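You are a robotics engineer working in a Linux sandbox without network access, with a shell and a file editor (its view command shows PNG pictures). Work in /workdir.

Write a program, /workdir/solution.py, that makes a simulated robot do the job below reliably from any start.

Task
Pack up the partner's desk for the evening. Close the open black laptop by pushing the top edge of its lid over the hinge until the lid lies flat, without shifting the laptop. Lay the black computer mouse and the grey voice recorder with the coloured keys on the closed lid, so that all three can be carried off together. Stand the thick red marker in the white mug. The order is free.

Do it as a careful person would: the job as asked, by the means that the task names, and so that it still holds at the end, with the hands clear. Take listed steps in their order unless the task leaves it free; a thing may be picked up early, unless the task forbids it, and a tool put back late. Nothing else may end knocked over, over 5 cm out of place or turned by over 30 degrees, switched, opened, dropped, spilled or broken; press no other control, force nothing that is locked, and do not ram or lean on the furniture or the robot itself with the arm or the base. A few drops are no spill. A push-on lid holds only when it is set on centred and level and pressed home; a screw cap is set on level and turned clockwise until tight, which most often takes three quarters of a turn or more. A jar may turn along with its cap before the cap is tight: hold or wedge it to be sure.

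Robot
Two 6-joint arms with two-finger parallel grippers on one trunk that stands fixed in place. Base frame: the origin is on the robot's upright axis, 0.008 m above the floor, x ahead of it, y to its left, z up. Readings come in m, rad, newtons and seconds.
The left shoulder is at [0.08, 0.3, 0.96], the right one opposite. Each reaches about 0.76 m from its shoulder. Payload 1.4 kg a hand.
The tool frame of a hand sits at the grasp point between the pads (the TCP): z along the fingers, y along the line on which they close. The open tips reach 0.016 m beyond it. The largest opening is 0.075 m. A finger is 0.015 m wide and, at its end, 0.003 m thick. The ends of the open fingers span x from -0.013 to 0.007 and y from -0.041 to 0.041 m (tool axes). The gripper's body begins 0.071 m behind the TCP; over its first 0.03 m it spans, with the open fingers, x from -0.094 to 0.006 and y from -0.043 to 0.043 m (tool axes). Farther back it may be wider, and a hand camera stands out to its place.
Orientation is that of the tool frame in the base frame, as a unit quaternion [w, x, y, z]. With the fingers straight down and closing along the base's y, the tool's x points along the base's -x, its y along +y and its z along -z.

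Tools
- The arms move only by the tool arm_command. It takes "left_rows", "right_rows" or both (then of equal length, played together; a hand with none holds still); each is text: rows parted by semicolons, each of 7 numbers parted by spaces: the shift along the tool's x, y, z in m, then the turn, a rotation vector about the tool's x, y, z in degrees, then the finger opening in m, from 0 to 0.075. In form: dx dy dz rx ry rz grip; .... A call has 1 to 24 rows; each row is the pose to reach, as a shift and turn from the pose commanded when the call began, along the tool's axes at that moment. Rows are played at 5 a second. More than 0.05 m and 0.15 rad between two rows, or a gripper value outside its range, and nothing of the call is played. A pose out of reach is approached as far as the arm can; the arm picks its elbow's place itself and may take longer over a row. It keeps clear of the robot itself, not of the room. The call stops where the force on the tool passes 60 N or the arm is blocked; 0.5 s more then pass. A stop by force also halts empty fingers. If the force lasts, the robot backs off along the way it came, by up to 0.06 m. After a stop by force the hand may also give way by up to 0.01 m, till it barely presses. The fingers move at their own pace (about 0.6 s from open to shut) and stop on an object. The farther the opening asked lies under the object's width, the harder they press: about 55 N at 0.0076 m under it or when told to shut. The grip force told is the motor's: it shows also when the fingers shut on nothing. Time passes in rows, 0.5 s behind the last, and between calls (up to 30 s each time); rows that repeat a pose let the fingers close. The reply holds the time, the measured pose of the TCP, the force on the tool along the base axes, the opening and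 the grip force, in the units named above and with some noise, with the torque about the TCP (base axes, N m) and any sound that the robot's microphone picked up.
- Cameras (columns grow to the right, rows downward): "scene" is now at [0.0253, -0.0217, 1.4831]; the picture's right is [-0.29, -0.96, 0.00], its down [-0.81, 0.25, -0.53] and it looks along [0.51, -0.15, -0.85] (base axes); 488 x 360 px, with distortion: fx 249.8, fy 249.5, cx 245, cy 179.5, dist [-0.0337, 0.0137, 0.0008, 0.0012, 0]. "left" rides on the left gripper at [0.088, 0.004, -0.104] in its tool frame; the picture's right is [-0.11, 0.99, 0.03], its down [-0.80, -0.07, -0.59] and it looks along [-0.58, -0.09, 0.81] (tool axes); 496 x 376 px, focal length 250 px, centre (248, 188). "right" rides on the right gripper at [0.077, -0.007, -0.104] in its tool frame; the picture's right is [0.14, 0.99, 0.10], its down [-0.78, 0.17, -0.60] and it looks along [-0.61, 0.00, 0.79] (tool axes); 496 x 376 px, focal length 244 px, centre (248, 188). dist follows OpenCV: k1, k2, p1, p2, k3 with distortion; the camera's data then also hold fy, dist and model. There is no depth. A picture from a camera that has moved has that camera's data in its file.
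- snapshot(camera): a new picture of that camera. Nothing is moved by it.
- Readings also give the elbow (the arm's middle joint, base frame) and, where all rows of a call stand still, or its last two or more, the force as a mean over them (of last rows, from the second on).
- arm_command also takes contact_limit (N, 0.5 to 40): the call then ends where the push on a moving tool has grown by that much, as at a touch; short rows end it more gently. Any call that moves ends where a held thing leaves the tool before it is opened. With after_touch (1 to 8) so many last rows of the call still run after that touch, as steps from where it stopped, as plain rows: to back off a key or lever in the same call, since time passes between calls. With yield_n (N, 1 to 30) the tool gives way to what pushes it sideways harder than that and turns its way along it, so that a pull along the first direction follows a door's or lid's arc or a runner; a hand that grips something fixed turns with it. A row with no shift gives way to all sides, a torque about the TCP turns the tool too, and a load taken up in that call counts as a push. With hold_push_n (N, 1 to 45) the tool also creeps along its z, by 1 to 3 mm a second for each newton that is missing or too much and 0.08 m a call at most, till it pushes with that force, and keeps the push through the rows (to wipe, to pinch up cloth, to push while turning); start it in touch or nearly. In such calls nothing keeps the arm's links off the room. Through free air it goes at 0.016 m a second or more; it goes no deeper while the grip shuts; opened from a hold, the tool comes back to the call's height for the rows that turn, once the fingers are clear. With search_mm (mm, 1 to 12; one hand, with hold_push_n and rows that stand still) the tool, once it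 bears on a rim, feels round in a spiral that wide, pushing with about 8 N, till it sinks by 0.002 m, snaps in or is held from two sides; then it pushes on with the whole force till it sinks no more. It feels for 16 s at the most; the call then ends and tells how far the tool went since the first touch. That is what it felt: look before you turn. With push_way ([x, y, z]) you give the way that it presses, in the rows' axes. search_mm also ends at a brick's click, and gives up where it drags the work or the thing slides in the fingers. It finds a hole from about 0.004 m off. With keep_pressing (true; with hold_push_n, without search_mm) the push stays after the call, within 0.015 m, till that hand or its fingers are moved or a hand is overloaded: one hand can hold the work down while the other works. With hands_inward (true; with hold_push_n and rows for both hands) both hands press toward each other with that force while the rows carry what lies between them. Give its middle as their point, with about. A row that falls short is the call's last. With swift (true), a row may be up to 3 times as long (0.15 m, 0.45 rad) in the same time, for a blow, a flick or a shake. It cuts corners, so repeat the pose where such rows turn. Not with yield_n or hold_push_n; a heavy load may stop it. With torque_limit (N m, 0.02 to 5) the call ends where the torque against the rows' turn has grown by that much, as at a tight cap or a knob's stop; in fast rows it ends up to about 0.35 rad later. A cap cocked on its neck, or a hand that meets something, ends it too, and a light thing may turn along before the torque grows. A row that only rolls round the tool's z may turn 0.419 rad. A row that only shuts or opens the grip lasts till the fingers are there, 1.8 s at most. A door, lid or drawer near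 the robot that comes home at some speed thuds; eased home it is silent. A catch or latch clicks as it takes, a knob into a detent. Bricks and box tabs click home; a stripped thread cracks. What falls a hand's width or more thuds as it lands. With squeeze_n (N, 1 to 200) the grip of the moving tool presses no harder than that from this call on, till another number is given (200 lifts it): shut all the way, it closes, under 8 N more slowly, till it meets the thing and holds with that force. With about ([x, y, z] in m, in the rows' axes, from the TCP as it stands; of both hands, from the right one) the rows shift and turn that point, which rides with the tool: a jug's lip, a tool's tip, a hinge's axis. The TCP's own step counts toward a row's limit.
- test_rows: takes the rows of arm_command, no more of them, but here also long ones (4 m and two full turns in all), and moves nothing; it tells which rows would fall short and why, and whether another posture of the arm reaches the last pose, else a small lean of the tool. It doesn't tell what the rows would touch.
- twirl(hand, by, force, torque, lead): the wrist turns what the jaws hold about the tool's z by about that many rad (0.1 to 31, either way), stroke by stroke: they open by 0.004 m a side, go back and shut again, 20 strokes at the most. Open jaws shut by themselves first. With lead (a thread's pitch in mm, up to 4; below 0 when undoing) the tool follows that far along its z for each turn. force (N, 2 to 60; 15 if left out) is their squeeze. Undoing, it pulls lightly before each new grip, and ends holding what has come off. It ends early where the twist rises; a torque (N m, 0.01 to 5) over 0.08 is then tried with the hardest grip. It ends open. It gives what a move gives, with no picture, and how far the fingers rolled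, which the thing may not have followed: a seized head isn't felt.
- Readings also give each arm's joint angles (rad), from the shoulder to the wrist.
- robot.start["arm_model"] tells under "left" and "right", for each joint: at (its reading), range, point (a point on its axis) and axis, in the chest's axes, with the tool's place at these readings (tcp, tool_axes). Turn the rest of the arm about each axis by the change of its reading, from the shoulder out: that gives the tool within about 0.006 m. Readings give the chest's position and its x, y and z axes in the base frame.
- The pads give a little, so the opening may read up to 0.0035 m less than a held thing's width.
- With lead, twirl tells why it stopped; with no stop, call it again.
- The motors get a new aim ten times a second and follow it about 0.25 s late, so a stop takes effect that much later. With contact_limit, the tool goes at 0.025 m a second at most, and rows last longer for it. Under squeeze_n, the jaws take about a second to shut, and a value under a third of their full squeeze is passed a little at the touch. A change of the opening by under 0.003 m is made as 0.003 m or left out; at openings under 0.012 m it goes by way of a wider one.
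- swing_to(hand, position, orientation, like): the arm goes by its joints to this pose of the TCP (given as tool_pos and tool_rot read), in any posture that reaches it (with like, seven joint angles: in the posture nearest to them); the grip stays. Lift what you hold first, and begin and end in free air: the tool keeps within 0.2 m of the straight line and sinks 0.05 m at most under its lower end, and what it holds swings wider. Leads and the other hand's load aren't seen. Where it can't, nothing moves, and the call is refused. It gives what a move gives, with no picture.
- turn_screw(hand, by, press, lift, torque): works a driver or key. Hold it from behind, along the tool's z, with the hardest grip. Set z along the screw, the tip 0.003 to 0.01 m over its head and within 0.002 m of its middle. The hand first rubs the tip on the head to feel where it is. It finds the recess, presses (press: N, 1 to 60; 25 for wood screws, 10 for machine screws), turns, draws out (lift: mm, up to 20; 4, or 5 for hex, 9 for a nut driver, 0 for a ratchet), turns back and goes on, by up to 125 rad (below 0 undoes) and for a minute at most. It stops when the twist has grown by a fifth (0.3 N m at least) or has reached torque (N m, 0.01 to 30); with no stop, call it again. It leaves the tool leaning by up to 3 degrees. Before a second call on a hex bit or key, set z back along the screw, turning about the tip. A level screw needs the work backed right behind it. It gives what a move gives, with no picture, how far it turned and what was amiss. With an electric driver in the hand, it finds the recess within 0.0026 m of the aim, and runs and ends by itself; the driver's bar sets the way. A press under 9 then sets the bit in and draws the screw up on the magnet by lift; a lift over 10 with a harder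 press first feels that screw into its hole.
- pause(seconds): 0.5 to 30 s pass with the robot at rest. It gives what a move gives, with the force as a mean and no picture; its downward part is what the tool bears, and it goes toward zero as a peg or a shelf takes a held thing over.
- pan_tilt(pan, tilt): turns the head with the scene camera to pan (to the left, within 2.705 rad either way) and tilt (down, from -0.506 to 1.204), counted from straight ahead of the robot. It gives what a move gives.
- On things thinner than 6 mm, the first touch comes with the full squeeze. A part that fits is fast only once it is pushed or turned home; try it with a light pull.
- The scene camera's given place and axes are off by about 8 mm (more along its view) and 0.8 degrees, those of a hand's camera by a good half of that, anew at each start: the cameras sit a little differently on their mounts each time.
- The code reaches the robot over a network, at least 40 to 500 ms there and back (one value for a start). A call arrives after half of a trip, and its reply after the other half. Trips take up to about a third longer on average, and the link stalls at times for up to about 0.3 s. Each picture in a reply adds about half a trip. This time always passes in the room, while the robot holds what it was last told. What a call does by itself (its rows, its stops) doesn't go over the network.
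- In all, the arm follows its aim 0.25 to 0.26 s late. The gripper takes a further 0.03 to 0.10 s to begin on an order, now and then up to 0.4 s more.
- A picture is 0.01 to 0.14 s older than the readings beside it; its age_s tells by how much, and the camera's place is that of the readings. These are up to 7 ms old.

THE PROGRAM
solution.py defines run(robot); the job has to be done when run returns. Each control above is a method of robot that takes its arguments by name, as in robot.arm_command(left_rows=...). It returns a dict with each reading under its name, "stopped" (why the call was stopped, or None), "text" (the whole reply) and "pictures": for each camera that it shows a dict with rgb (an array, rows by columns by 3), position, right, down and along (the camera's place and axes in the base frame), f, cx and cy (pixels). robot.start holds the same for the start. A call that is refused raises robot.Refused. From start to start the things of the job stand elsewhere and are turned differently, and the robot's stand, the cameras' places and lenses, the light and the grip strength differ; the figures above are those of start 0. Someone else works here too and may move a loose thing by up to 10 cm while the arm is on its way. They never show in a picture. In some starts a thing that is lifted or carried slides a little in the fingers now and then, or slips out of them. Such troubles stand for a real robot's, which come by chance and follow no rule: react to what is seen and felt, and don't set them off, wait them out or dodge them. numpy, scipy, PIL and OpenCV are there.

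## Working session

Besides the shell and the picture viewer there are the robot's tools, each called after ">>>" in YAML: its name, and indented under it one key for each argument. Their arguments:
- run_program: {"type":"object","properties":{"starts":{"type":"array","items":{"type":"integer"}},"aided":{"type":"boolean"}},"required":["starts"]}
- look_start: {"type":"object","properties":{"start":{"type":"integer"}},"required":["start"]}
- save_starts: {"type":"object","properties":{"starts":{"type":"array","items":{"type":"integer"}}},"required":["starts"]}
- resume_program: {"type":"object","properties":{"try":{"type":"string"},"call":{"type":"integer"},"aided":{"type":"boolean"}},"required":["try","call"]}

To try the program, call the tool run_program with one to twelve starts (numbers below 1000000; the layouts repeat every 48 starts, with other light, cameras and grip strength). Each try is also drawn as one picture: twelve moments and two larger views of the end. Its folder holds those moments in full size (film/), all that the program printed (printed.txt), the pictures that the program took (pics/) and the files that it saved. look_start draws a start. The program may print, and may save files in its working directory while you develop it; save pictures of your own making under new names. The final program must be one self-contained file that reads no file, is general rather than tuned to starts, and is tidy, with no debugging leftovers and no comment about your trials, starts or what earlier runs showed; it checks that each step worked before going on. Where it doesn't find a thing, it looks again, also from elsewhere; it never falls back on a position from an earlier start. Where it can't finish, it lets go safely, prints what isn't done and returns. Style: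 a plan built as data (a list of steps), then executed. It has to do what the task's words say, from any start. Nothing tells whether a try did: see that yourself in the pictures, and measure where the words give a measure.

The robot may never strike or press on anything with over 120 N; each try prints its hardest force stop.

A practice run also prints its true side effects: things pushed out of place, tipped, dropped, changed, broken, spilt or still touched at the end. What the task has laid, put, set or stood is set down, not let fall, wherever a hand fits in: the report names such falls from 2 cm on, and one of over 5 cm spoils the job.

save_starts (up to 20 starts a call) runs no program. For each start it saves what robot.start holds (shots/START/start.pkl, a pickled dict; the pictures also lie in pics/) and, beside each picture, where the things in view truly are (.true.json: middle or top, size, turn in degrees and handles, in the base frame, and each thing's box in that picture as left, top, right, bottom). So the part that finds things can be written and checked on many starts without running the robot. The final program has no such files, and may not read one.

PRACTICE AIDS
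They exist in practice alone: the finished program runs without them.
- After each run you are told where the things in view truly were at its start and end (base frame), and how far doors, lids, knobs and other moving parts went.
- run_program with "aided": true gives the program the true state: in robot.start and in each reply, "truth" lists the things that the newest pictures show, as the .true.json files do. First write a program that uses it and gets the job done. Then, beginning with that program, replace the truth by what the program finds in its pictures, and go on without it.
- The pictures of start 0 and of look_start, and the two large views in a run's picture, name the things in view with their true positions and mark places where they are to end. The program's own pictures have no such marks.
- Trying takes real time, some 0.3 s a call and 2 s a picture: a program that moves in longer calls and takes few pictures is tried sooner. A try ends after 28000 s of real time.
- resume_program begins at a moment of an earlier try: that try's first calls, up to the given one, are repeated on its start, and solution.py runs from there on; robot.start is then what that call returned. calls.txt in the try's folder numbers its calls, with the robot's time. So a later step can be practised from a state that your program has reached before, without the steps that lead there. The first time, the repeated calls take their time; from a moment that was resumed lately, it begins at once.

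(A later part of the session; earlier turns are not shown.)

```bash
cd /workdir/dev && cat parts/30_world.py parts/50_planning.py
```

```text
# ---------------------------------------------------------------- the things

# A first guess, until the desk has been felt.
USUAL_DESK_HEIGHT = 0.75
# Length, width and height of each kind of thing.
SIZES = {"mouse": (0.112, 0.063, 0.038), "recorder": (0.14, 0.056, 0.022),
         "marker": (0.138, 0.016, 0.016), "mug": (0.078, 0.078, 0.095)}
CUBE = grid([-1, 1], [-1, 1], [-1, 1])
CIRCLE = heading(np.arange(24) * np.pi / 12)
DOME = np.vstack([np.sign(CIRCLE) * np.abs(CIRCLE) ** 0.8 * width / 2 + level * UP
                  for level, width in ((0.0, 0.85), (0.25, 1.0), (0.55, 0.9), (0.8, 0.65), (1.0, 0.2))])
ROD = np.vstack([CIRCLE[::2, ::-1] * width / 2 + [along, 0.0, 0.5]
                 for along, width in ((-0.5, 0.6), (-0.42, 1.0), (0.42, 1.0), (0.5, 0.6))])
KEY = CUBE * [0.056, 0.28, 0.09] + 1.09 * UP
# The convex patches of colour by which each thing is known, in shares of its size.
PATCHES = {"mouse": {"dark": DOME}, "marker": {"red": ROD},
           "recorder": {"red": KEY - [0.03, 0.0, 0.0], "blue": KEY - [0.343, 0.0, 0.0]}}
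# Patches that only help from close by.
CLOSE_PATCHES = {"recorder": {"dark": CUBE * [0.49, 0.48, 0.5] + UP / 2}}


@dataclass
class Solid:
    """A box, widened sideways by a radius."""

    middle: np.ndarray
    rot: np.ndarray
    half: np.ndarray
    radius: float = 0.0

    def distance(self, points):
        x, y, z = np.moveaxis(np.abs((points - self.middle) @ self.rot) - self.half, -1, 0)
        side = np.hypot(np.maximum(x, 0), np.maximum(y, 0)) + np.minimum(np.maximum(x, y), 0) - self.radius
        return np.hypot(np.maximum(side, 0), np.maximum(z, 0)) + np.minimum(np.maximum(side, z), 0)

    def corners(self, margin=0.0):
        return carry(CUBE * (self.half + self.radius * (1 - UP) + margin), self.middle, self.rot)


TRUNK = Solid(np.array([0.0, 0.0, 0.69]), np.eye(3), np.array([0.165, 0.42, 0.2]))


def clearance(points, radii, solids):
    least = np.ones(points.shape[:-2])
    for solid in solids:
        least = np.minimum(least, (solid.distance(points) - radii).min(axis=-1))
    return least


@dataclass
class Thing:
    """A loose thing: the middle of its underside and the heading of its length (of a mug, its handle)."""

    name: str
    foot: np.ndarray
    yaw: float
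    size: np.ndarray

    def solids(self):
        middle, rot = self.foot + UP * self.size[2] / 2, frame(self.yaw)
        if self.name == "mug":
            return [Solid(middle, rot, self.size * UP / 2, self.size[0] / 2),
                    Solid(middle + rot @ [0.055, 0.0, 0.005], rot, np.array([0.015, 0.0, 0.035]), 0.008)]
        radius = self.size[1] * (0.4 if self.name == "mouse" else 0.1)
        return [Solid(middle, rot, self.size / 2 - [radius, radius, 0.0], radius)]

    def underside(self):
        """Points round the underside, in the thing's own axes."""
        return grid(np.linspace(-0.5, 0.5, 5), [-0.5, 0.5], [0.0]) * self.size

    def outline(self):
        return carry(DOME[24:48] * self.size, self.foot, frame(self.yaw))

    def patches(self, close):
        shapes = {**PATCHES[self.name], **(CLOSE_PATCHES.get(self.name, {}) if close else {})}
        return {colour: [carry(points * self.size, self.foot, frame(self.yaw))] for colour, points in shapes.items()}

    def varied(self, change):
        """The thing shifted, turned and grown."""
        return Thing(self.name, self.foot + change[:3], self.yaw + change[3], self.size * (1 + change[4]))


def upright_marker(mug):
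    return Thing("marker", mug.foot, mug.yaw, np.array([0.08, 0.08, SIZES["marker"][0]]))


@dataclass
class Laptop:
    """The middle of the laptop's underside, the heading from its hinge to its front, and its lid's angle."""

    foot: np.ndarray
    yaw: float
    angle: float

    DEPTH, WIDTH, BASE, LID, HINGE = 0.245, 0.36, 0.015, 0.008, (-0.12, 0.0, 0.02)
    LENGTH = DEPTH / 2 - HINGE[0]
    SHUT_HEIGHT = HINGE[2] + LID / 2

    @property
    def hinge(self):
        return self.foot + frame(self.yaw) @ self.HINGE

    @property
    def looks_shut(self):
        return self.angle < 10 * DEG

    def lid_axes(self, angle):
        """Columns: from the hinge to the top edge, along the hinge, and out of the lid's back."""
        return frame(self.yaw) @ turn([0.0, -angle, 0.0])

    def solids(self):
        axes = self.lid_axes(self.angle)
        base, lid = np.array([[self.DEPTH, self.WIDTH, self.BASE], [self.LENGTH, self.WIDTH, self.LID]]) / 2
        return [Solid(self.foot + base * UP, frame(self.yaw), base), Solid(self.hinge + lid[0] * axes[:, 0], axes, lid)]

    def patches(self, close):
        return {"dark": [solid.corners() for solid in self.solids()]}

    def varied(self, change):
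        """The laptop shifted, turned and opened."""
        return Laptop(self.foot + change[:3], self.yaw + change[3], abs(self.angle + change[4]))

    def margin(self, points):
        """How far points lie inside the laptop's outline, seen from above."""
        local = np.abs((points - self.foot) @ frame(self.yaw))
        return np.minimum(self.DEPTH / 2 - local[..., 0], self.WIDTH / 2 - local[..., 1])


@dataclass
class World:
    """What is known of the desk: its height, the things on it, which were missed last, and where it is bare."""

    desk: float = USUAL_DESK_HEIGHT
    laptop: Laptop = None
    things: dict = field(default_factory=dict)
    unseen: set = field(default_factory=lambda: {"laptop", *SIZES})
    bare: np.ndarray = None

    def solids(self, *without):
        known = {"laptop": self.laptop, **self.things}
        return [TRUNK] + [solid for name, thing in known.items() if thing and name not in without
                          for solid in thing.solids()]

    def obstacles(self, thing):
        """All solids but the thing and what it lies on."""
        return self.solids(thing.name, *["laptop"] * self.is_raised(thing))

    def is_raised(self, thing):
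        return bool(thing.foot[2] > self.desk + Laptop.SHUT_HEIGHT / 2)


# ---------------------------------------------------------------- planning

OPENINGS = {"mouse": OPEN, "recorder": OPEN, "marker": 0.05}
TIP_GAP = 0.003
RELAY_COST = 2.5
OVER_MUG = (SIZES["mug"][2] + 0.025) * UP


@dataclass
class Grasp:
    """The tool's pose in the axes of a thing, which are counted from one of its ends; and where the thing is to go."""

    arm: Arm
    end: int
    pos: np.ndarray
    rot: np.ndarray
    foot: np.ndarray = None
    yaw: float = None
    drags: bool = False

    def tool(self, foot, axes):
        return foot + axes @ self.pos, axes @ self.rot

    def on(self, thing):
        return self.tool(thing.foot, frame(thing.yaw + self.end * np.pi))

    def load(self, thing):
        """Points of the held thing in the tool's axes."""
        return (thing.underside() - self.pos) @ self.rot


def hover_height(thing):
    return thing.size[2] + 0.02


def holds(thing, tilts, leans, shifts):
    """Ways to take a thing across its width: tool positions and axes in the thing's frame, and their costs."""
    tilt, lean, shift = grid(np.radians(tilts), np.radians(leans), shifts).T
    rot = Rotation.from_euler("YX", np.column_stack([-tilt, lean])).as_matrix() @ FINGERS_DOWN
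    tips = carry(finger_points(thing.size[1], FINGER[:2]), np.zeros((len(rot), 3)), rot)
    pos = rot[..., 2] * (TIP_GAP - tips[..., 2].min(axis=1) - thing.size[2] / 2)[:, None] / rot[:, 2:, 2]
    pos += np.outer(shift, [1.0, 0.0, 0.0]) + thing.size * UP / 2
    spare = OPENINGS[thing.name] - thing.size[1] - 2 * np.abs(lean) * thing.size[2]
    return pos, rot, (tilt / 0.9) ** 2 + (lean / 0.14) ** 2 + np.where((spare < 0) & (lean != 0), np.inf, 0.0)


def pose_cost(arm, pos, rot, opening, solids, floor, lift):
    """The cost of tool poses that are come down to from lift above; infinite where that cannot be done."""
    angles, cost = arm.strain(pos, rot)
    cost = np.maximum(cost, arm.strain(pos + lift * UP, rot)[1])
    able = np.isfinite(cost)
    points, radii = arm.spheres(angles[able], opening)
    above = (points[..., 2] - radii)[:, len(finger_points(opening, FINGER[:2])):].min(axis=1) - floor
    cost[able] += 4 * shortfall(clearance(points, radii, solids), 0.002, 0.025) + 2 * shortfall(above, 0.006, 0.02)
    return cost


def hold_costs(arm, thing, ways, feet, yaws, solids):
    """The cost of each way to hold the thing (last axis) where it lies at each of the feet and yaws."""
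    pos, rot, _ = ways
    axes = frame(yaws)
    return pose_cost(arm, carry(pos, feet, axes), axes[:, None] @ rot, OPENINGS[thing.name], solids,
                     feet[:, 2].max(initial=0.0), hover_height(thing))


def pick_costs(world, arm, thing, ways):
    """The cost of each way to take the thing where it lies, from either end."""
    yaws = thing.yaw + np.array([0.0, np.pi])
    return hold_costs(arm, thing, ways, np.array([thing.foot] * 2), yaws, world.obstacles(thing)) + ways[2]


def berths(world, thing, spots, turns, on_lid):
    """Feet and yaws at which the thing would lie free, with their costs; the second half is the first, reversed."""
    index, yaws = grid(range(len(spots)), world.laptop.yaw + np.arange(turns) * np.pi / turns).T
    feet = spots[index.astype(int)]
    outline = carry(thing.underside(), feet, frame(yaws))
    solids = world.solids(thing.name, *(["laptop"] if on_lid else []))
    cost = 2 * shortfall(clearance(outline + 0.01 * UP, 0.0, solids), 0.015, 0.045)
    if on_lid:
        cost += 4 * shortfall(world.laptop.margin(outline).min(axis=1), 0.012, 0.05)
    free = np.isfinite(cost)
    return np.tile(feet[free], (2, 1)), np.concatenate([yaws[free], yaws[free] + np.pi]), np.tile(cost[free], 2)


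def lid_spots(world):
    local = grid(np.linspace(-0.075, 0.075, 7), np.linspace(-0.125, 0.125, 11), [Laptop.SHUT_HEIGHT])
    return carry(local, world.laptop.foot, frame(world.laptop.yaw))


def lid_costs(world, arms, thing, ways):
    """Berths on the lid, and the cost of laying the thing there: by arm, berth and way to hold it."""
    feet, yaws, cost = berths(world, thing, lid_spots(world), 12, True)
    solids = world.solids(thing.name, "laptop")
    return feet, yaws, np.array([hold_costs(arm, thing, ways, feet, yaws, solids) + cost[:, None] for arm in arms])


def crowding(world, arms, thing, feet, yaws, follower):
    """For each berth of the thing, the cost of the best berth that it leaves to the thing that follows."""
    ways = holds(follower, [0, 20, 40], [0], [0.0])
    other_feet, other_yaws, costs = lid_costs(world, arms, follower, ways)
    costs = (costs + ways[2]).min(axis=(0, 2)).reshape(2, -1).min(axis=0)
    span = replace(follower, size=follower.size + [0.0, 0.02, 0.0]).underside()
    outlines = carry(span, other_feet, frame(other_yaws))[:len(costs)] + 0.01 * UP
    gaps = [clearance(outlines, 0.0, replace(thing, foot=foot, yaw=yaw).solids()) for foot, yaw in zip(feet, yaws)]
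    return np.minimum((costs + 2 * shortfall(np.array(gaps), 0.02, 0.045)).min(axis=1), 10.0)


def plan_transfer(world, arms, thing):
    """The grasp for the next move of a thing toward the lid, where it leaves room for the one to follow; or None.

    Where no single grasp serves at both ends, the thing is first laid down on a bare patch of the desk.
    """
    follower = next((other for name, other in world.things.items()
                     if name in {"mouse", "recorder"} - {thing.name} and not world.is_raised(other)), None)
    ways = holds(thing, np.arange(-30, 50, 7.5), [-12, -6, 0, 6, 12], [0.0])
    picks = np.array([pick_costs(world, arm, thing, ways) for arm in arms])
    useful = picks.min(axis=(0, 1)) < picks.min() + 2 * RELAY_COST
    if not useful.any():
        return None
    ways, picks = tuple(part[useful] for part in ways), picks[..., useful]
    feet, yaws, costs = lid_costs(world, arms, thing, ways)
    if follower and len(feet):
        costs += crowding(world, arms, thing, feet, yaws, follower)[:, None]
    if (costs + picks.min(axis=1)[:, None]).min(initial=np.inf) > picks.min() + RELAY_COST:
        later = holds(thing, [0, 20, 40], [0], [0.0])
        lid_feet, lid_yaws, ends = lid_costs(world, arms, thing, later)
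        if follower and len(lid_feet):
            ends += crowding(world, arms, thing, lid_feet, lid_yaws, follower)[:, None]
        ends = ends.min(axis=1, initial=np.inf) + later[2]
        stops, stop_yaws, stop_cost = berths(world, thing, world.bare, 6, False)
        solids = world.solids(thing.name)
        onward = np.array([hold_costs(arm, thing, later, stops, stop_yaws, solids) for arm in arms]) + ends[:, None]
        stop_cost += np.tile(onward.min(axis=(0, 2)).reshape(2, -1).min(axis=0), 2)
        stop_cost += RELAY_COST + np.linalg.norm(stops - thing.foot, axis=1)
        best = np.argsort(stop_cost)[:200]
        stops, stop_yaws, stop_cost = stops[best], stop_yaws[best], stop_cost[best]
        relays = np.array([hold_costs(arm, thing, ways, stops, stop_yaws, solids) for arm in arms])
        feet, yaws = np.concatenate([feet, stops]), np.concatenate([yaws, stop_yaws])
        costs = np.concatenate([costs, relays + stop_cost[:, None]], axis=1)
    costs = costs + picks.min(axis=1)[:, None]
    if not np.isfinite(costs).any():
        return None
    hand, berth, way = np.unravel_index(costs.argmin(), costs.shape)
    end = picks[hand, :, way].argmin()
    DEBUG('transfer cost', costs.min(), 'pick', picks[hand, end, way], 'best pick', picks.min())
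    return Grasp(arms[hand], end, ways[0][way], ways[1][way], feet[berth], yaws[berth])


def plan_drag(world, arms, thing):
    """How shut fingertips, pressed on a thing clear of its keys, draw it to where it is better grasped; or None."""
    far, way = grid([0.03, 0.05, 0.07, 0.1, 0.13, 0.16], np.radians(np.arange(0, 360, 15))).T
    shifts, solids, axes = far[:, None] * heading(way), world.obstacles(thing), frame(thing.yaw)
    feet = thing.foot + shifts
    gaps = clearance(thing.outline() + np.linspace(0, shifts, 9)[..., None, :], 0.0, solids)
    ways = holds(thing, [-15, 0, 15, 30, 42], [-6, 0, 6], [0.0])
    later = np.min([hold_costs(arm, thing, ways, feet, np.full(len(feet), thing.yaw + end), solids) + ways[2]
                    for arm in arms for end in (0.0, np.pi)], axis=(0, 2))
    reach = np.min([np.linalg.norm(feet - arm.kin.base, axis=1) for arm in arms], axis=0)
    costs = np.minimum(later, 8.0) + 8 * far + 16 * np.maximum(reach - 0.55, 0)
    costs += 4 * shortfall(gaps[1:].min(axis=0), min(gaps[0, 0], 0.004) - 0.001, 0.025)
    if not world.is_raised(thing):
        costs += 20 * (np.linalg.norm(feet[:, None] - world.bare, axis=-1).min(axis=1, initial=1.0) > 0.03)
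    top = thing.foot + axes @ (thing.size * [0.22 * (thing.name == "recorder"), 0.0, 1.0])
    past_crest = thing.size * [0.14, 0.08, 0.0] * (thing.name != "recorder")
    wrists = grid(np.radians(np.arange(10, 91, 2.5)), [-0.4, 0.0, 0.4], np.linspace(-1.6, 1.6, 9))
    for shift in shifts[np.argsort(costs)[:min(np.isfinite(costs).sum(), 20)]]:
        spot, options = top - axes @ (past_crest * unit(shift @ axes)), []
< truncated lines 321-399 >
... end of the lying marker with which it can then be stood in the mug, or None."""
    pos, rot, cost = holds(marker, np.arange(-30, 50, 7.5), [-12, -6, 0, 6, 12], [-0.042, 0.042])
    ends = frame(np.pi * (pos[:, 0] < 0))
    ways = (ends @ pos[..., None])[..., 0], ends @ rot, cost
    picks = np.array([pick_costs(world, arm, marker, ways) for arm in arms])
    costs = picks + np.array([standing_costs(world, arm, marker, *ways[:2]).min(axis=0) for arm in arms])[:, None]
    if not np.isfinite(costs).any():
        return None
    hand, end, way = np.unravel_index(costs.argmin(), costs.shape)
    DEBUG('marker cost', costs.min(), 'pick', picks[hand, end, way])
    return Grasp(arms[hand], end, ways[0][way], ways[1][way])


def standoff(world, arm, pos, rot, head):
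    """The least shift of a hand from a pose over the mug that lets the head see the mug's rim."""
    far, way, rise = grid([0.0, 0.025, 0.05, 0.075, 0.1, 0.14], np.radians(np.arange(0, 360, 30)), [0.0, 0.03]).T
    shifts = far[:, None] * heading(way) + np.outer(rise, UP)
    points, radii = arm.spheres(arm.within_reach(pos + shifts, rot), 0.02)
    sight = in_sight(points, radii, head, world.things["mug"].foot + SIZES["mug"][2] * UP)
    costs = far + rise + 5 * np.maximum(0.046 - sight, 0) + (clearance(points, radii, world.solids("marker")) < 0.01)
    return shifts[costs.argmin()]


def route(world, arm, goal, load=None, ignore=()):
    """Postures that take the hand and the points of its load to the goal, rising or drawing in as little as may be."""
    solids = world.solids(*ignore) + arm.other.solids()
    postures = np.array([arm.aim, goal])
    ends, rots = arm.kin.pose(postures)
    reaches = np.linalg.norm((ends - arm.kin.base)[:, :2], axis=1)
    best, best_excess = None, -0.02
    for rise, tuck in sorted(grid([0.0, 0.015, 0.03, 0.05, 0.08, 0.11, 0.15, 0.19, 0.24, 0.3, 0.36], [0.0, 0.1, 0.2]), key=sum):
        detours = (np.outer(np.maximum(ends[:, 2].min() + rise - ends[:, 2], 0), UP)
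                   - np.maximum(reaches - max(reaches.max() - tuck, 0.3), 0)[:, None] * heading(postures[:, 0]))
        up, down = (arm.within_reach(np.linspace(pos, pos + detour, 2 + int(np.linalg.norm(detour) / 0.03)), rot)
                    for pos, rot, detour in zip(ends, rots, detours))
        pos, rot = arm.kin.pose(np.linspace(up[-1], down[-1], 3 + int(np.abs(up[-1] - down[-1]).max() / 0.07)))
        pos[:, 2] = np.linspace(pos[0, 2], pos[-1, 2], len(pos))
        path = np.vstack([up[:-1], arm.within_reach(pos, rot), down[-2::-1]])
        pos, rot = arm.kin.pose(path)
        points, radii = arm.spheres(path, arm.width)
        gap = np.minimum(clearance(points, radii, solids), (points[..., 2] - radii).min(axis=1) - world.desk)
        if load is not None:
            points = carry(load, pos, rot)
            gap = np.minimum(gap, np.minimum(clearance(points, 0.0, solids), points[..., 2].min(axis=1) - world.desk) + 0.012)
        way = np.r_[0.0, np.cumsum(np.linalg.norm(np.diff(pos, axis=0), axis=1))]
        wanted = np.minimum(0.035, np.minimum(gap[0] + 0.15 * way, gap[-1] + 0.15 * (way[-1] - way)) - 0.008)
        excess = (gap - wanted).min()
        if excess >= 0:
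            return path
        if excess > best_excess + 0.002 and gap.min() >= min(0.005, gap[0], gap[-1]) - 0.002:
            best, best_excess = path, excess
    if best is None:
        raise Setback(f"no clear way for the {arm.side} arm")
    return best


def way_out(world, arm):
    """The level shift of the hand after which it can rise most freely."""
    pos, rot = arm.kin.pose(arm.aim)
    far, way = grid([0.0, 0.03, 0.06, 0.1, 0.15], np.radians(np.arange(0, 360, 15))).T
    shifts = far[:, None] * heading(way)
    level = pos + np.linspace(shifts / 4, shifts, 4)
    path = np.concatenate([level, np.linspace(level[-1], level[-1] + 0.18 * UP, 7)])
    gaps = np.minimum(clearance(*arm.spheres(arm.within_reach(path, rot), arm.width), world.solids()), 0.04)
    able = (far == 0) | (arm.kin.solve(level[-1], rot)[1] > 0)
    return shifts[np.where(able, gaps.min(axis=0) + gaps[4:].min(axis=0) - 0.1 * far, -1.0).argmax()]


def aimed(arm, target, pitch, side, roll):
    """Tool axes for the given wrist angles, with the arm turned so that the fingertips meet the target."""
    angles = np.stack(np.broadcast_arrays(0.0, 0.0, 0.0, pitch, side, roll), axis=-1)
    rot = arm.kin.pose(angles)[1]
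    offset = target - arm.kin.base
    aside = (rot @ (TIP - arm.kin.wrist_in_tool))[..., 1] / np.hypot(offset[..., 0], offset[..., 1])
    return frame(np.arctan2(offset[..., 1], offset[..., 0]) - np.arcsin(np.clip(aside, -1, 1))) @ rot


def tips_grip(free, rot, caution):
    """Whether shut fingertips grip a surface: end on or on their side they do, on their smooth bevel they skid."""
    x, y, z = np.moveaxis(np.abs(free[..., None, :] @ rot)[..., 0, :], -1, 0)
    return (z > 0.83 + 0.04 * caution) | ((y > 0.78 + 0.04 * caution) & (x < 0.3))


def cramp(arm, postures, forces):
    """A cost for pushes whose aim, which lies beyond the touch, comes so near the trunk that it is cut short."""
    aims = postures + (arm.kin.levers(postures)[0] @ forces[..., None])[..., 0] / STIFFNESS
    return 4 * shortfall(clearance(*arm.spheres(aims, 0.0), [TRUNK]), -0.1, 0.03)


def lid_contact(laptop, angle, edge, rot, caution):
    """Where the shut fingers bear on the lid at a point of its top edge.

    Fingers that reach over the edge bear on it with their side, the others with their tips just inside it.
    Gives the tool's position, the direction in which it comes free, and the angle between the fingers and the lid.
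    """
    radial, along, back = laptop.lid_axes(angle).T
    edge = edge + back * laptop.LID / 2
    free = unit(np.cross(along, rot[..., 2]))
    onward = np.cross(free, along)
    slant = np.arctan2(dot(free, radial), dot(free, back))
    overlap = np.interp(slant, [0.0, 0.6], [0.034 - 0.007 * caution, 0.048 + 0.003 * caution])[:, None]
    sections = interp1d(FINGER[:, 0], FINGER, axis=0)(np.linspace(FINGER[0, 0], FINGER[4, 0], 12))
    points = carry(finger_points(0.0, sections), -rot @ TIP, rot)
    depths = np.where(dot(points, onward[:, None]) > -overlap, dot(points, free[:, None]), 1.0)
    bearing = depths.min(axis=1)[:, None] * free - overlap * onward
    lowest_tip = dot(points[:, :4], back).min(axis=1)
    over = lowest_tip > dot(bearing, back)
    slant = over * np.maximum(slant + (depths[:, :4].min(axis=1) - depths.min(axis=1)) / overlap[:, 0], 0)
    with_side = edge - bearing - 0.012 * np.sin(slant)[:, None] ** 2 * free
    with_tip = edge - overlap * radial - lowest_tip[:, None] * back
    return np.where(over[:, None], with_side, with_tip) - rot @ TIP, np.where(over[:, None], free, back), slant


@dataclass
class BaseHold:
    """An arm's posture with its fingertips on the palm rest, and the lid's angle at which it must leave."""

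    cost: float
    arm: Arm
    posture: np.ndarray
    until: float
    force: float
    lever: float
    grip: float


@dataclass
class LidPush:
    """An arm's postures above the lid's top edge, behind it and along its arc, with the push's lean to the hinge."""

    cost: float
    arm: Arm
    above: np.ndarray
    behind: np.ndarray
    arc: np.ndarray
    path: np.ndarray
    leans: np.ndarray
    hold: BaseHold


def hinge_capacity(laptop, angle, leans, most, held=0.0, lever=0.0, grip=0.0):
    """The stiffest hinge (N at the edge) that pushes of at most so much turn before the laptop slides or tips."""
    weight, friction = 11.0, 0.33
    ahead, down = np.sin(angle - leans), np.cos(angle - leans)
    height, behind = laptop.HINGE[2] + laptop.LENGTH * np.sin(angle), laptop.LENGTH * (1 - np.cos(angle))
    sliding = (np.abs(ahead) - friction * down) / (friction * (weight + held) + grip * held)
    tipping = (ahead * height - down * behind) / (weight * 0.15 + held * lever)
    return np.maximum(np.cos(leans), 0) / (np.maximum(sliding, 0) ** 4 + np.maximum(tipping, 0) ** 4 + most ** -4.0) ** 0.25


def plan_base_hold(world, arm, place, caution):
    """How an arm holds the laptop down between its keys and its front, leaning away from the lid; or None."""
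    laptop = world.laptop
    forward, pitch, side, roll = grid([0.055, 0.075], np.radians(np.arange(15, 91, 3)), np.linspace(-0.8, 0.8, 9),
                                      np.linspace(-1.6, 1.6, 9)).T
    spots = carry(np.outer(forward, [1, 0, 0]) + [0.0, place, laptop.BASE], laptop.foot, frame(laptop.yaw))
    rot = aimed(arm, spots, pitch, side, roll)
    costs = pose_cost(arm, spots - rot @ TIP, rot, 0.0, world.solids("laptop"), world.desk + laptop.BASE, 0.03)
    costs += 0.1 * side ** 2 + 0.03 * roll ** 2 + 15 * forward + 5 * abs(place)
    spots, rot, forward, costs = (part[np.isfinite(costs)] for part in (spots, rot, forward, costs))
    if not len(costs):
        return None
    pos = spots - rot @ TIP
    postures = arm.within_reach(np.array([pos, pos + 0.015 * UP]), rot)
    grip = np.where(tips_grip(UP, rot, caution), 0.55, 0.0)
    ways = -UP - np.outer(grip, heading(laptop.yaw))
    force = 0.92 * arm.most_force(postures[0], ways[:, None])[:, 0]
    costs += cramp(arm, postures[0], 20 * ways)
    points, radii = arm.spheres(postures, 0.0)
    costs += (15 / force) ** 2
    overhead = Solid(laptop.foot + frame(laptop.yaw) @ [0.03, place, 0.35], np.eye(3), 0.15 * UP)
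    costs += shortfall(clearance(points[0], radii, [overhead]), -0.05, 0.16) * 3
    until, free = np.full(len(pos), np.inf), np.ones(len(pos), bool)
    for angle in np.arange(laptop.angle - 12 * DEG, 36 * DEG, -4 * DEG):
        free &= clearance(points, radii, replace(laptop, angle=angle).solids()[1:]).min(axis=0) > 0.022
        until[free] = angle
    capacity = np.minimum(hinge_capacity(laptop, laptop.angle, 50 * DEG, 40.0, force, laptop.DEPTH / 2 - forward, grip),
                          hinge_capacity(laptop, np.minimum(until, 2.0), 24 * DEG, 40.0))
    costs += 2 * until + 3 * (24 / (capacity + 6)) ** 3 - grip
    best = costs.argmin()
    if np.isfinite(costs[best]):
        return BaseHold(costs[best], arm, postures[0, best], until[best], force[best],
                        laptop.DEPTH / 2 - forward[best], grip[best])
    return None


def cheapest_path(states, costs):
    """Of the states at each stage, those that make the cheapest smooth path, and its cost."""
    total, trail = costs[0], []
    for before, after, cost in zip(states, states[1:], costs[1:]):
        steps = total[:, None] + 4 * ((before[:, None] - after) ** 2).sum(axis=-1)
        trail.append(steps.argmin(axis=0))
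        total = steps.min(axis=0) + cost
    picks = [total.argmin()]
    for choices in trail[::-1]:
        picks.insert(0, choices[picks[0]])
    return picks, total.min() / len(costs)


def plan_lid_push(world, arm, place, hold, caution):
    """The best way to push the lid shut at a place along its top edge, or None."""
    laptop, stages = world.laptop, []
    wrists = grid(np.radians(np.arange(99, 2, -3.0)), np.linspace(-0.8, 0.8, 9), np.linspace(-1.6, 1.6, 9))
    fingers = len(finger_points(0.0, FINGER[:4]))
    end = hold.until if hold else 0.0
    arc = np.linspace(laptop.angle, end, 2 + int((laptop.angle - end) / (7 * DEG)))
    for angle in arc:
        radial, along, back = laptop.lid_axes(angle).T
        edge = laptop.hinge + laptop.LENGTH * radial + place * along
        rot = aimed(arm, edge, *wrists.T)
        pos, free, slant = lid_contact(laptop, angle, edge, rot, caution)
        postures, cost = arm.strain(pos, rot)
        if not stages:
            cost = np.maximum(cost, arm.strain(pos + 0.035 * free, rot)[1])
        cost += 10 * shortfall(np.linalg.norm(np.cross(along, rot[..., 2]), axis=-1), 0.6, 0.9)
        able = np.isfinite(cost)
        if not able.any():
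            return None
        postures, rot, free, slant = postures[able], rot[able], free[able], slant[able]
        cost = 0.2 * cost[able] + wrists[able] ** 2 @ [0.0, 0.05, 0.02]
        points, radii = arm.spheres(postures, 0.0)
        gap = np.minimum(clearance(points, radii, world.solids("laptop")),
                         clearance(points[:, fingers:], radii[fingers:], replace(laptop, angle=angle).solids()) + 0.02)
        held = (hold.force, hold.lever, hold.grip) if hold else ()
        if hold:
            others, other_radii = hold.arm.spheres(hold.posture, 0.0)
            apart = np.linalg.norm(points[:, radii > 0.01, None] - others[other_radii > 0.01], axis=-1)
            gap = np.minimum(gap, apart.min(axis=(1, 2)) - 0.14)
        grip = np.where(slant > 0, 36 - 8 * caution, 24 * tips_grip(free, rot, caution)) * DEG
        leans = slant[:, None] + np.outer(grip, np.linspace(-1, 1, 7))
        ways = -np.cos(leans)[..., None] * back - np.sin(leans)[..., None] * radial
        capacity = hinge_capacity(laptop, angle, leans, arm.most_force(postures, ways), *held)
        cost += 3 * shortfall(gap, -0.02, 0.04) + (24 / (capacity.max(axis=1) + 6)) ** 3
        chosen = np.arange(len(leans)), capacity.argmax(axis=1)
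        cost += cramp(arm, postures, 20 * ways[chosen]) + 0.15 * (grip < 10 * DEG)
        leans = np.maximum(leans[chosen], 0.0)
        best = np.argsort(cost)[:400]
        stages.append([part[best] for part in (wrists[able], cost, postures, free, leans)])
    states, costs, *parts = zip(*stages)
    picks, cost = cheapest_path(states, costs)
    if not np.isfinite(cost):
        return None
    path, frees, leans = (np.array([stage[pick] for stage, pick in zip(part, picks)]) for part in parts)
    pos, rot = arm.kin.pose(path[0])
    behind = pos + 0.035 * frees[0]
    top = laptop.hinge[2] + laptop.LENGTH * np.sin(laptop.angle)
    above = behind + UP * max(top + 0.04 - (behind + rot @ TIP)[2], 0.01)
    fine = np.linspace(laptop.angle, end, 8 * len(arc) - 7)
    path = interp1d(arc, path, axis=0)(fine)
    leans = np.minimum(interp1d(arc, leans)(fine), interp1d(arc, ndimage.minimum_filter1d(leans, 3) + 10 * DEG)(fine))
    return LidPush(cost, arm, *arm.within_reach(np.array([above, behind]), rot), fine, path, leans, hold)


def plan_shutting(world, arms, caution=0):
    """The push that shuts the lid; where the other hand gets there, it holds the base in line with the push."""
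    pushes = []
    for arm, other in (arms, arms[::-1]):
        for place in (-0.135, -0.08, 0.08, 0.135):
            hold = plan_base_hold(world, other, place, caution)
            pushes.append(hold and plan_lid_push(world, arm, place, hold, caution))
    pushes = list(filter(None, pushes)) or list(filter(None, (plan_lid_push(world, arm, place, None, caution)
                                                              for arm in arms for place in (-0.13, 0.0, 0.13))))
    if not pushes:
        raise Setback("the lid's top edge is out of reach")
    return min(pushes, key=lambda push: push.cost + (0.1 * push.hold.cost if push.hold else 0.0))
```

```bash
cd /workdir/dev && cat parts/60_steps.py
```

```text
# ---------------------------------------------------------------- the steps


class Job:
    """The acts that the steps are made of, and the checks of their outcome."""

    def __init__(self, robot):
        self.arms = [Arm(robot, "left"), Arm(robot, "right")]
        self.arms[0].other, self.arms[1].other = self.arms[::-1]
        self.world = World()
        self.eyes = Eyes(robot, self.world)
        self.troubles = (Setback, robot.Refused)
        self.desk_heights, self.lid_angles = [], []
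        self.presses, self.searches = 0, 0
        self.held, self.missed = None, None

    def attempt(self, act, *args):
        """Carries out an act and tells whether it went without trouble."""
        try:
            act(*args)
        except self.troubles as trouble:
            print("Setback:", trouble)
            return False
        return True

    def carry_out(self, step):
        for _ in range(step.tries):
            if step.check(self, *step.args) or step.needs and not step.needs(self):
                return
            DEBUG('STEP', step.words)
            self.attempt(step.act, self, *step.args)
            self.attempt(self.let_go)
            self.attempt(self.look_round)

    def move(self, arm, posture):
        if self.held and self.held[0].arm is arm:
            grasp, thing = self.held
            arm.follow(route(self.world, arm, posture, grasp.load(thing), [thing.name]), pace=0.025)
        else:
            arm.follow(route(self.world, arm, posture))

    def travel(self, arm, pos, rot):
        self.move(arm, arm.within_reach(pos, rot))

    def park(self, arm):
        if np.abs(arm.aim - arm.rest).max() > 0.1 and not self.attempt(self.move, arm, arm.rest):
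            arm.relax()
            arm.glide(0.02 * UP + way_out(self.world, arm))
            arm.glide(0.12 * UP)
            self.move(arm, arm.rest)

    def look_round(self):
        for arm in sorted(self.arms, key=lambda arm: -arm.pos[2]):
            self.attempt(self.park, arm)
        self.eyes.survey()

    def take_over(self):
        for arm in self.arms:
            arm.anchor()

    def sees_laptop(self):
        return self.world.laptop is not None

    def touch_desk(self, arm):
        """Feels the desk's height, and shows the fingertips to the cameras to learn how these sit on their mounts."""
        touch = plan_touch(self.world, arm, self.eyes.head)
        if not touch:
            return
        pos, rot = touch
        arm.grip = 0.0
        self.travel(arm, pos + 0.06 * UP, rot)
        arm.settle(pos + 0.035 * UP, rot, 0.004)
        self.eyes.calibrate(arm.side, arm)
        if arm.sink(pos) > -0.035:
            self.desk_heights.append(carry(finger_points(0.0), arm.pos, arm.rot)[:, 2].min())
            DEBUG('desk', self.desk_heights[-1], TRUTH.get('mug', {}).get('foot_top_z'))
        self.eyes.calibrate("scene", arm)
        arm.glide(0.06 * UP)
        self.park(arm)

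    def feel_desk(self):
        for arm in self.arms:
            self.attempt(self.touch_desk, arm)
        self.world.desk = np.mean(self.desk_heights) if self.desk_heights else self.world.desk - 0.01

    def knows_desk(self):
        return bool(self.desk_heights)

    def hold_base(self, hold, push):
        """Presses the palm rest down, and back against the level push on the lid."""
        down = min(8 + 1.5 * push, hold.force)
        hold.arm.bear(hold.posture, -down * UP - min(0.6 * push, hold.grip * down) * heading(self.world.laptop.yaw))
        if np.linalg.norm((hold.arm.pos - hold.arm.kin.pose(hold.posture)[0])[:2]) > 0.03:
            raise Setback("the hand on the palm rest has slid")
        DEBUG('   held', np.round((hold.arm.pos - hold.arm.kin.pose(hold.posture)[0]) * 1000), np.round(hold.arm.push, 1))

    def leave_base(self, hold):
        arm = hold.arm
        arm.relax()
        arm.glide(0.03 * UP)
        arm.glide(way_out(self.world, arm))
        self.move(arm, arm.rest)

    def push_lid(self, push):
        """Takes the edge along its arc with just the force that it needs, to the arc's end or until it stands."""
        arm, hold, laptop = push.arm, push.hold, self.world.laptop
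        track, rots = arm.kin.pose(push.path)
        free = unit(arm.kin.pose(push.behind)[0] - track[0])
        arm.bear(push.path[0], -3 * free, pace=0.012)
        miss = np.clip(dot(arm.pos - track[0], free), -0.02, 0.035) * free[2]
        track += np.outer(np.clip(1 + (push.arc - laptop.angle) / 1.3, 0, 1), miss * UP)
        DEBUG('miss', miss)
        at, lead, need, met, stalls = 0, 0, 0.0, 0.0, 0
        for _ in range(70):
            goal, home = min(at + lead, len(track) - 1), push.arc[at] < 12 * DEG
            axes = laptop.lid_axes(push.arc[goal])
            astray = (arm.pos - track[at]) @ axes * [1, 1, 0]
            lean = min(push.leans[goal], 58 * DEG) * np.interp(astray[0], [-0.022, -0.012], [0, 1])
            inward = np.maximum((need + 2.5) * np.tan([0.9 * lean, lean]), 25 * (lean - 38 * DEG))
            if np.linalg.norm(astray) > 0.055:
                raise Setback("the fingers slipped off the lid")
            back_on_track = axes.T @ arm.stiffness @ axes @ (np.clip(astray, -0.006, 0.006) - astray)
            force = axes @ (np.clip(back_on_track, -6, 6) * [1, 1, 0] - [inward[0], 0.0, need + 2.5])
            ahead = dot(force, heading(laptop.yaw))
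            if hold and abs(ahead - met) > 3:
                met = ahead
                self.hold_base(hold, met)
            before = arm.pos
            arm.bear(arm.within_reach(before + track[goal] - track[at], rots[goal]), force,
                     (inward[0] - inward[1]) * axes[:, 0], pace=0.006 if home else 0.02)
            stalls = stalls + 1 if dot(before - arm.pos, axes[:, 2]) < 0.0025 else 0
            need = max(-dot(arm.push, axes[:, 2]), need + 2.0 if stalls else 0.0)
            if not home and need > max(6 - dot(arm.push, axes[:, 2]), 16):
                self.push_harder(arm, unit(force - (inward[1] - inward[0]) * axes[:, 0]), -axes[:, 2])
                need, stalls = 12.0, 0
            reached = np.linalg.norm(track - arm.pos, axis=1).argmin()
            at, lead = reached, int(np.clip(reached - at - 1, 1, 4))
            laptop.angle = push.arc[at]
            DEBUG('   lid', round(push.arc[at] / DEG), np.round(astray[:2] * 1000), np.round(arm.push @ axes), stalls, TRUTH.get('partner laptop lid', {}).get('now'))
            if hold and at >= len(track) - 3 or home and stalls >= 3 and need > 12 or need > 34:
                self.presses += home
                return

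    @staticmethod
    def push_harder(arm, way, onward):
        """Takes a stiff lid some way onward under the robot's force control, with a push that grows bit by bit."""
        start = arm.pos
        try:
            for force in np.minimum(dot(arm.push, way) + 4 * np.arange(1, 9), 44.0):
                arm.press(force * way)
                DEBUG('   harder', round(force), np.round((arm.pos - start) * 1000), arm.reply[arm.side + '_force'], TRUTH.get('partner laptop lid', {}).get('now'))
                if np.linalg.norm(arm.pos - start) > 0.05:
                    break
        finally:
            arm.anchor()
        if dot(arm.pos - start, onward) < 0.005:
            raise Setback("the lid does not give")

    def leave_lid(self, push):
        arm, hold = push.arm, push.hold
        arm.relax()
        arm.glide(0.03 * unit(UP + self.world.laptop.lid_axes(self.world.laptop.angle)[:, 2]))
        arm.glide(0.04 * UP)
        self.move(arm, arm.rest)
        if hold:
            self.leave_base(hold)

    def shut_lid(self):
        """Pushes the lid on; with the base held while there is room for that, and more warily after a poor push."""
        self.lid_angles.append(self.world.laptop.angle)
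        push = plan_shutting(self.world, self.arms, min(np.sum(np.diff(self.lid_angles) > -15 * DEG), 2))
        arm, hold = push.arm, push.hold
        DEBUG('plan', arm.side, push.cost, hold and np.round([hold.force, hold.until / DEG, hold.grip], 2))
        arm.grip = 0.0
        self.move(arm, push.above)
        try:
            if hold:
                pos, rot = hold.arm.kin.pose(hold.posture)
                hold.arm.grip = 0.0
                self.travel(hold.arm, pos + 0.03 * UP, rot)
                hold.arm.settle(pos + 0.025 * UP, rot, 0.004)
                hold.arm.glide(-0.025 * UP)
                self.hold_base(hold, 0.0)
            arm.follow([push.behind], pace=0.02)
            self.push_lid(push)
        finally:
            self.leave_lid(push)

    def is_shut(self):
        return self.world.laptop is not None and self.world.laptop.angle < min(self.presses, 2) * 4 * DEG

    def find(self, name):
        """A thing as it was seen just now; if the head missed it, the hands' cameras look for it from elsewhere."""
        things = self.world.things
        near = [things[name]] if name in things else list(things.values()) or [self.world.laptop]
        for arm in self.arms:
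            if name in self.world.unseen:
                spiral = 0.06 * np.sqrt(self.searches) * heading(2.4 * self.searches)
                self.searches += 1
                arm.grip = 0.0
                self.move(arm, plan_lookout(self.world, arm, np.mean([thing.foot for thing in near], axis=0) + spiral))
                self.eyes.search(arm, name)
                self.park(arm)
        if name in self.world.unseen:
            raise Setback(f"the {name} is not to be seen")
        self.searches = 0
        return self.world.things[name]

    def line_up(self, grasp, thing):
        """Brings the open hand down before a thing, looking at each stage; gives the thing as last seen."""
        arm, seen = grasp.arm, thing
        arm.set_grip(OPENINGS[thing.name])
        for stage, height in enumerate([0.05, 0.025, 0.012]):
            lift = height + (0.015 if grasp.drags else thing.size[2])
            pos, rot = grasp.on(seen)
            pos = pos + vantage(self.world, grasp, thing, lift)
            if stage == 0:
                self.travel(arm, pos, rot)
            arm.settle(pos, rot, 0.003)
            before, seen = seen, self.eyes.inspect(arm, thing)
            if stage and np.linalg.norm(seen.foot - before.foot) > 0.018:
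                raise Setback(f"the {thing.name} is no longer where it was seen")
        return seen

    def take(self, name, planner):
        """Lifts a thing and gives the grasp; one that is out of grasp, or was just missed, is drawn nearer instead."""
        thing = self.find(name)
        planners = [plan_drag, planner] if name == self.missed else [planner, plan_drag]
        grasp = next(filter(None, (plan(self.world, self.arms, thing) for plan in planners)), None)
        if not grasp:
            raise Setback(f"the {name} is out of reach")
        DEBUG('grasp', grasp.arm.side, 'tilt %.0f lean %.0f' % (np.degrees(np.arctan2(grasp.rot[0, 2], -grasp.rot[2, 2])), np.degrees(np.arcsin(grasp.rot[1, 2]))), grasp.foot)
        arm, (pos, rot) = grasp.arm, grasp.on(self.line_up(grasp, thing))
        if grasp.drags:
            arm.set_grip(0.0)
        arm.settle(pos + (0.018 if grasp.drags else thing.size[2] + 0.004) * UP, rot, 0.0015, 3)
        self.missed = None if grasp.drags else name
        height = arm.sink(pos)
        DEBUG('down', height)
        if height > 0.017 or grasp.drags and height < -0.6 * thing.size[2]:
            raise Setback(f"the fingers did not come down on the {name} as meant")
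        if grasp.drags:
            arm.glide(np.linalg.solve(arm.stiffness, -3.0 * UP))
            arm.glide(grasp.foot - thing.foot + 0.018 * unit(grasp.foot - thing.foot), pace=0.008)
            arm.glide(0.06 * UP)
            return None
        arm.set_grip(0.0)
        DEBUG('grip', arm.width, np.round((arm.pos - pos) * 1000, 1))
        if not self.grips(arm, name):
            arm.set_grip(OPENINGS[name])
            arm.glide(hover_height(thing) * UP)
            raise Setback(f"the fingers did not close on the sides of the {name}")
        self.held, self.missed = (grasp, thing), None
        arm.glide(0.04 * UP, pace=0.01)
        return grasp

    @staticmethod
    def grips(arm, name):
        return abs(arm.width - SIZES[name][1]) < 0.009

    def check_hold(self):
        grasp, thing = self.held
        if not self.grips(grasp.arm, thing.name):
            raise Setback(f"the {thing.name} has slipped from the fingers")

    def release(self, opening):
        grasp, _ = self.held
        self.held = None
        grasp.arm.set_grip(opening)

    def set_down(self, pos, rot):
        grasp, thing = self.held
        self.travel(grasp.arm, pos + 0.03 * UP, rot)
        grasp.arm.settle(pos + 0.022 * UP, rot, 0.006, 1)
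        self.check_hold()
        height = grasp.arm.sink(pos)
        DEBUG('set down', height, grasp.arm.width)
        self.release(OPENINGS[thing.name])
        grasp.arm.glide((hover_height(thing) + 0.02) * UP)

    def let_go(self):
        """Puts a thing that is still held back where it was taken from, or else on whatever lies below."""
        if self.held and self.grips(self.held[0].arm, self.held[1].name):
            self.attempt(self.set_down, *self.held[0].on(self.held[1]))
        if self.held:
            grasp, thing = self.held
            if self.grips(grasp.arm, thing.name):
                self.attempt(grasp.arm.sink, np.r_[grasp.arm.pos[:2], grasp.on(thing)[0][2]])
            self.release(OPENINGS[thing.name])

    def lay_on_lid(self, name):
        grasp = self.take(name, plan_transfer)
        if grasp:
            self.set_down(*grasp.tool(grasp.foot, frame(grasp.yaw)))
            self.world.things[name] = replace(self.world.things[name], foot=grasp.foot, yaw=grasp.yaw - grasp.end * np.pi)

    def is_on_lid(self, name):
        thing = self.world.things.get(name)
        return bool(thing) and self.world.is_raised(thing) and self.world.laptop.margin(thing.outline()).min() > -0.012

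    def aim_marker(self, grasp, marker):
        """Brings the marker near the mug and looks at both; gives the tool's pose for standing it in there."""
        arm, world = grasp.arm, self.world
        for _ in range(3):
            mug = world.things["mug"]
            feet, axes, _ = standing_poses(mug, marker)
            costs = standing_costs(world, arm, marker, grasp.pos[None], grasp.rot[None])
            if not np.isfinite(costs).any():
                raise Setback("the mug is out of reach with the marker held this way")
            pos, rot = grasp.tool(feet[costs.argmin()], axes[costs.argmin()])
            near = pos + OVER_MUG + standoff(world, arm, pos + OVER_MUG, rot, self.eyes.head)
            self.travel(arm, near + 0.015 * UP, rot)
            arm.settle(near, rot, 0.004)
            self.check_hold()
            view = self.eyes.look("scene")
            seen = find_mug(view, world)
            if not seen:
                raise Setback("the mug is no longer where it was seen")
            world.things["mug"] = seen
            if np.linalg.norm(seen.foot - mug.foot) < 0.015:
                rod = (marker.size * [[0.0, 0.0, 0.5], [-0.47, 0.0, 0.5]] - grasp.pos) @ grasp.rot
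                root, tip = carry(rod, arm.pos, arm.rot)
                plain = in_sight(*arm.spheres(arm.angles, arm.width), self.eyes.head, tip) > 0.01
                seen_tip = find_tip(view, "red", root, tip, 0.042) if plain else None
                DEBUG('mug', REPORT(World(things={'mug': seen}, unseen=set())), np.round((near - pos - OVER_MUG) * 1000), 'tip', plain, None if seen_tip is None else np.round((seen_tip - tip) * 1000))
                return pos + seen.foot - mug.foot + (0.0 if seen_tip is None else 0.8 * (tip - seen_tip)), rot
        raise Setback("the mug does not stay in one place")

    def stand_marker(self):
        self.find("mug")
        grasp = self.take("marker", plan_marker_grasp)
        if not grasp:
            return
        arm = grasp.arm
        for _ in range(3):
            pos, rot = self.aim_marker(*self.held)
            arm.glide(pos + OVER_MUG - arm.pos)
            arm.settle(pos + OVER_MUG, rot, 0.003)
            height = arm.sink(pos, 0.03)
            DEBUG('in mug', height, arm.width)
            if height < 0.035:
                self.release(0.035)
                self.world.things["marker"] = upright_marker(self.world.things["mug"])
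                arm.glide(0.06 * unit(UP - rot[:, 2]))
                return
            arm.glide(pos + OVER_MUG + 0.02 * UP - arm.kin.pose(arm.aim)[0])
        raise Setback("the marker did not go into the mug")

    def is_in_mug(self):
        marker = self.world.things.get("marker")
        return bool(marker) and marker.size[2] > marker.size[0]


@dataclass
class Step:
    """An act that is tried until its check holds, provided that what it needs is given."""

    words: str
    act: Callable
    check: Callable
    args: tuple = ()
    needs: Callable = None
    tries: int = 5


PLAN = [
    Step("find the laptop", Job.take_over, Job.sees_laptop, tries=2),
    Step("feel the desk's height", Job.feel_desk, Job.knows_desk, needs=Job.sees_laptop, tries=2),
    Step("shut the laptop", Job.shut_lid, Job.is_shut, needs=Job.sees_laptop, tries=6),
    Step("lay the voice recorder on the lid", Job.lay_on_lid, Job.is_on_lid, ("recorder",), needs=Job.is_shut),
    Step("lay the mouse on the lid", Job.lay_on_lid, Job.is_on_lid, ("mouse",), needs=Job.is_shut),
    Step("stand the marker in the mug", Job.stand_marker, Job.is_in_mug, needs=Job.sees_laptop),
]


def run(robot):
    """Goes through the plan, then once more for whatever was left or has come undone."""
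    job = Job(robot)
    for step in PLAN + PLAN:
        job.carry_out(step)
    undone = [step.words for step in PLAN if not step.check(job, *step.args)]
    print("Not done: " + "; ".join(undone) if undone else "The desk is packed up.")
```

```bash
cd /workdir/dev && sed -n 165,255p parts/50_planning.py
```

```text
    top = thing.foot + axes @ (thing.size * [0.22 * (thing.name == "recorder"), 0.0, 1.0])
    past_crest = thing.size * [0.14, 0.08, 0.0] * (thing.name != "recorder")
    wrists = grid(np.radians(np.arange(10, 91, 2.5)), [-0.4, 0.0, 0.4], np.linspace(-1.6, 1.6, 9))
    for shift in shifts[np.argsort(costs)[:min(np.isfinite(costs).sum(), 20)]]:
        spot, options = top - axes @ (past_crest * unit(shift @ axes)), []
        for arm in arms:
            rot = aimed(arm, spot, *wrists.T)
            cost = np.max([pose_cost(arm, spot + share * shift - rot @ TIP, rot, 0.0, solids, thing.foot[2], 0.03)
                           for share in (0.0, 0.5, 1.0)], axis=0)
            cost += 6 * ~tips_grip(UP, rot, 1) - wrists[:, 0] + wrists[:, 1] ** 2 + 0.05 * wrists[:, 2] ** 2
            options.append((cost.min(), arm, rot[cost.argmin()]))
        cost, arm, rot = min(options, key=lambda option: option[0])
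        if np.isfinite(cost):
            DEBUG('drag cost', cost, costs.min(), 'pitch', round(np.arcsin(-rot[2, 2]) / DEG), 'shift', np.round(shift[:2] * 1000))
            return Grasp(arm, 0, (spot - rot @ TIP - thing.foot) @ axes, axes.T @ rot, thing.foot + shift, drags=True)
    return None


def vantage(world, grasp, thing, lift):
    """The way up from a grasp, slanting back along the fingers if there is room, so that the camera sees the thing."""
    pos, rot = grasp.on(thing)
    back = -rot[:, 2] * (1 - UP) / max(-rot[2, 2], 0.6)
    spots = pos + lift * (UP + np.outer([1.0, 0.5, 0.0], back))
    costs = pose_cost(grasp.arm, spots, np.array([rot] * 3), OPEN, world.obstacles(thing), thing.foot[2], 0.0)
    return spots[np.argmin(np.minimum(costs + [0.0, 1.0, 3.0], [30.0, 29.0, 28.0]))] - pos


def in_sight(points, radii, head, spots):
    """How far spheres stay from hiding the spots from the head, measured on the spots' level."""
    stretch = (spots[..., None, 2] - head[2]) / (points[..., 2] - head[2])
    aside = np.linalg.norm(head + (points - head) * stretch[..., None] - spots[..., None, :], axis=-1)
    return (aside - radii * stretch).min(axis=-1)


def plan_touch(world, arm, head):
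    """A pose with the shut fingertips on bare desk near the laptop, in plain view of the head's camera; or None."""
    spots = world.bare[clearance(world.bare[:, None], 0.0, world.solids()) > 0.07]
    index, pitch, roll = grid(range(len(spots)), np.radians([66, 78, 90]), [-1.6, -0.8, 0.0, 0.8, 1.6]).reshape(-1, 3).T
    spots = spots[index.astype(int)]
    rot = aimed(arm, spots, pitch, 0.0, roll)
    costs = pose_cost(arm, spots - rot @ TIP, rot, 0.0, [], world.desk, 0.06)
    spots, rot, costs = (part[costs < 1] for part in (spots, rot, costs))
    points, radii = arm.spheres(arm.kin.solve(spots - rot @ TIP, rot)[0], 0.0)
    costs += 3 * shortfall(clearance(points, radii, world.solids()), 0.05, 0.09)
    fingers = len(finger_points(0.0))
    costs += 4 * shortfall(in_sight(points[:, fingers:], radii[fingers:], head, spots), 0.025, 0.075)
    costs += 3 * np.linalg.norm(spots - world.laptop.foot, axis=1)
    if not np.isfinite(costs).any():
        return None
    best = costs.argmin()
    DEBUG('touch cost', arm.side, costs[best], spots[best][:2], 'pitch', round(np.arcsin(-rot[best][2, 2]) / DEG))
    return spots[best] - rot[best] @ TIP, rot[best]


def plan_lookout(world, arm, target):
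    """A raised posture from which the hand's camera sees the target beyond its fingertips."""
    yaw = np.arctan2(*(target - arm.kin.base)[1::-1])
    postures = grid(yaw + np.linspace(-0.6, 0.6, 7), np.linspace(-1.9, -0.7, 7), np.linspace(0.7, 2.1, 8),
                    [1.0, 1.35], [-0.4, 0.0, 0.4], [-1.4, 0.0, 1.4])
    pos, rot = arm.kin.pose(postures)
    rays = ((target - pos)[:, None] @ rot)[:, 0] - arm.lens
    points, radii = arm.spheres(postures, 0.0)
    gaps = np.minimum(clearance(points, radii, world.solids()), pos[:, 2] - world.desk - 0.1)
    costs = arm.strain(pos, rot)[1] + shortfall(gaps, 0.05, 0.1) + np.abs(np.linalg.norm(rays, axis=1) - 0.42)
    return postures[np.argmin(costs + np.linalg.norm(unit(rays) - unit([-0.5, 0.0, 1.0]), axis=1))]


def standing_poses(mug, marker):
    """Frames of a marker that stands in the mug with its front end up, and their costs."""
    yaw, lean = grid(np.radians(np.arange(0, 360, 10)), np.radians([0, 8, 16])).T
    axes = frame(yaw) @ Rotation.from_euler("Y", lean[:, None] - np.pi / 2).as_matrix()
    middle = mug.foot + UP * (0.008 + 0.045 * np.cos(lean))[:, None] + axes[..., 0] * (marker.size[0] / 2 - 0.045)
    return middle - axes[..., 2] * marker.size[2] / 2, axes, ((lean - 0.14) / 0.25) ** 2


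def standing_costs(world, arm, marker, pos, rot):
    """The cost of each standing pose (first axis) with each way to hold the marker."""
    feet, axes, cost = standing_poses(world.things["mug"], marker)
    return cost[:, None] + pose_cost(arm, carry(pos, feet, axes), axes[:, None] @ rot, 0.035,
                                     world.solids("marker"), world.desk, world.things["mug"].size[2] + 0.02)


def plan_marker_grasp(world, arms, marker):
    """A grasp near one end of the lying marker with which it can then be stood in the mug, or None."""
    pos, rot, cost = holds(marker, np.arange(-30, 50, 7.5), [-12, -6, 0, 6, 12], [-0.042, 0.042])
    ends = frame(np.pi * (pos[:, 0] < 0))
    ways = (ends @ pos[..., None])[..., 0], ends @ rot, cost
    picks = np.array([pick_costs(world, arm, marker, ways) for arm in arms])
    costs = picks + np.array([standing_costs(world, arm, marker, *ways[:2]).min(axis=0) for arm in arms])[:, None]
    if not np.isfinite(costs).any():
        return None
```

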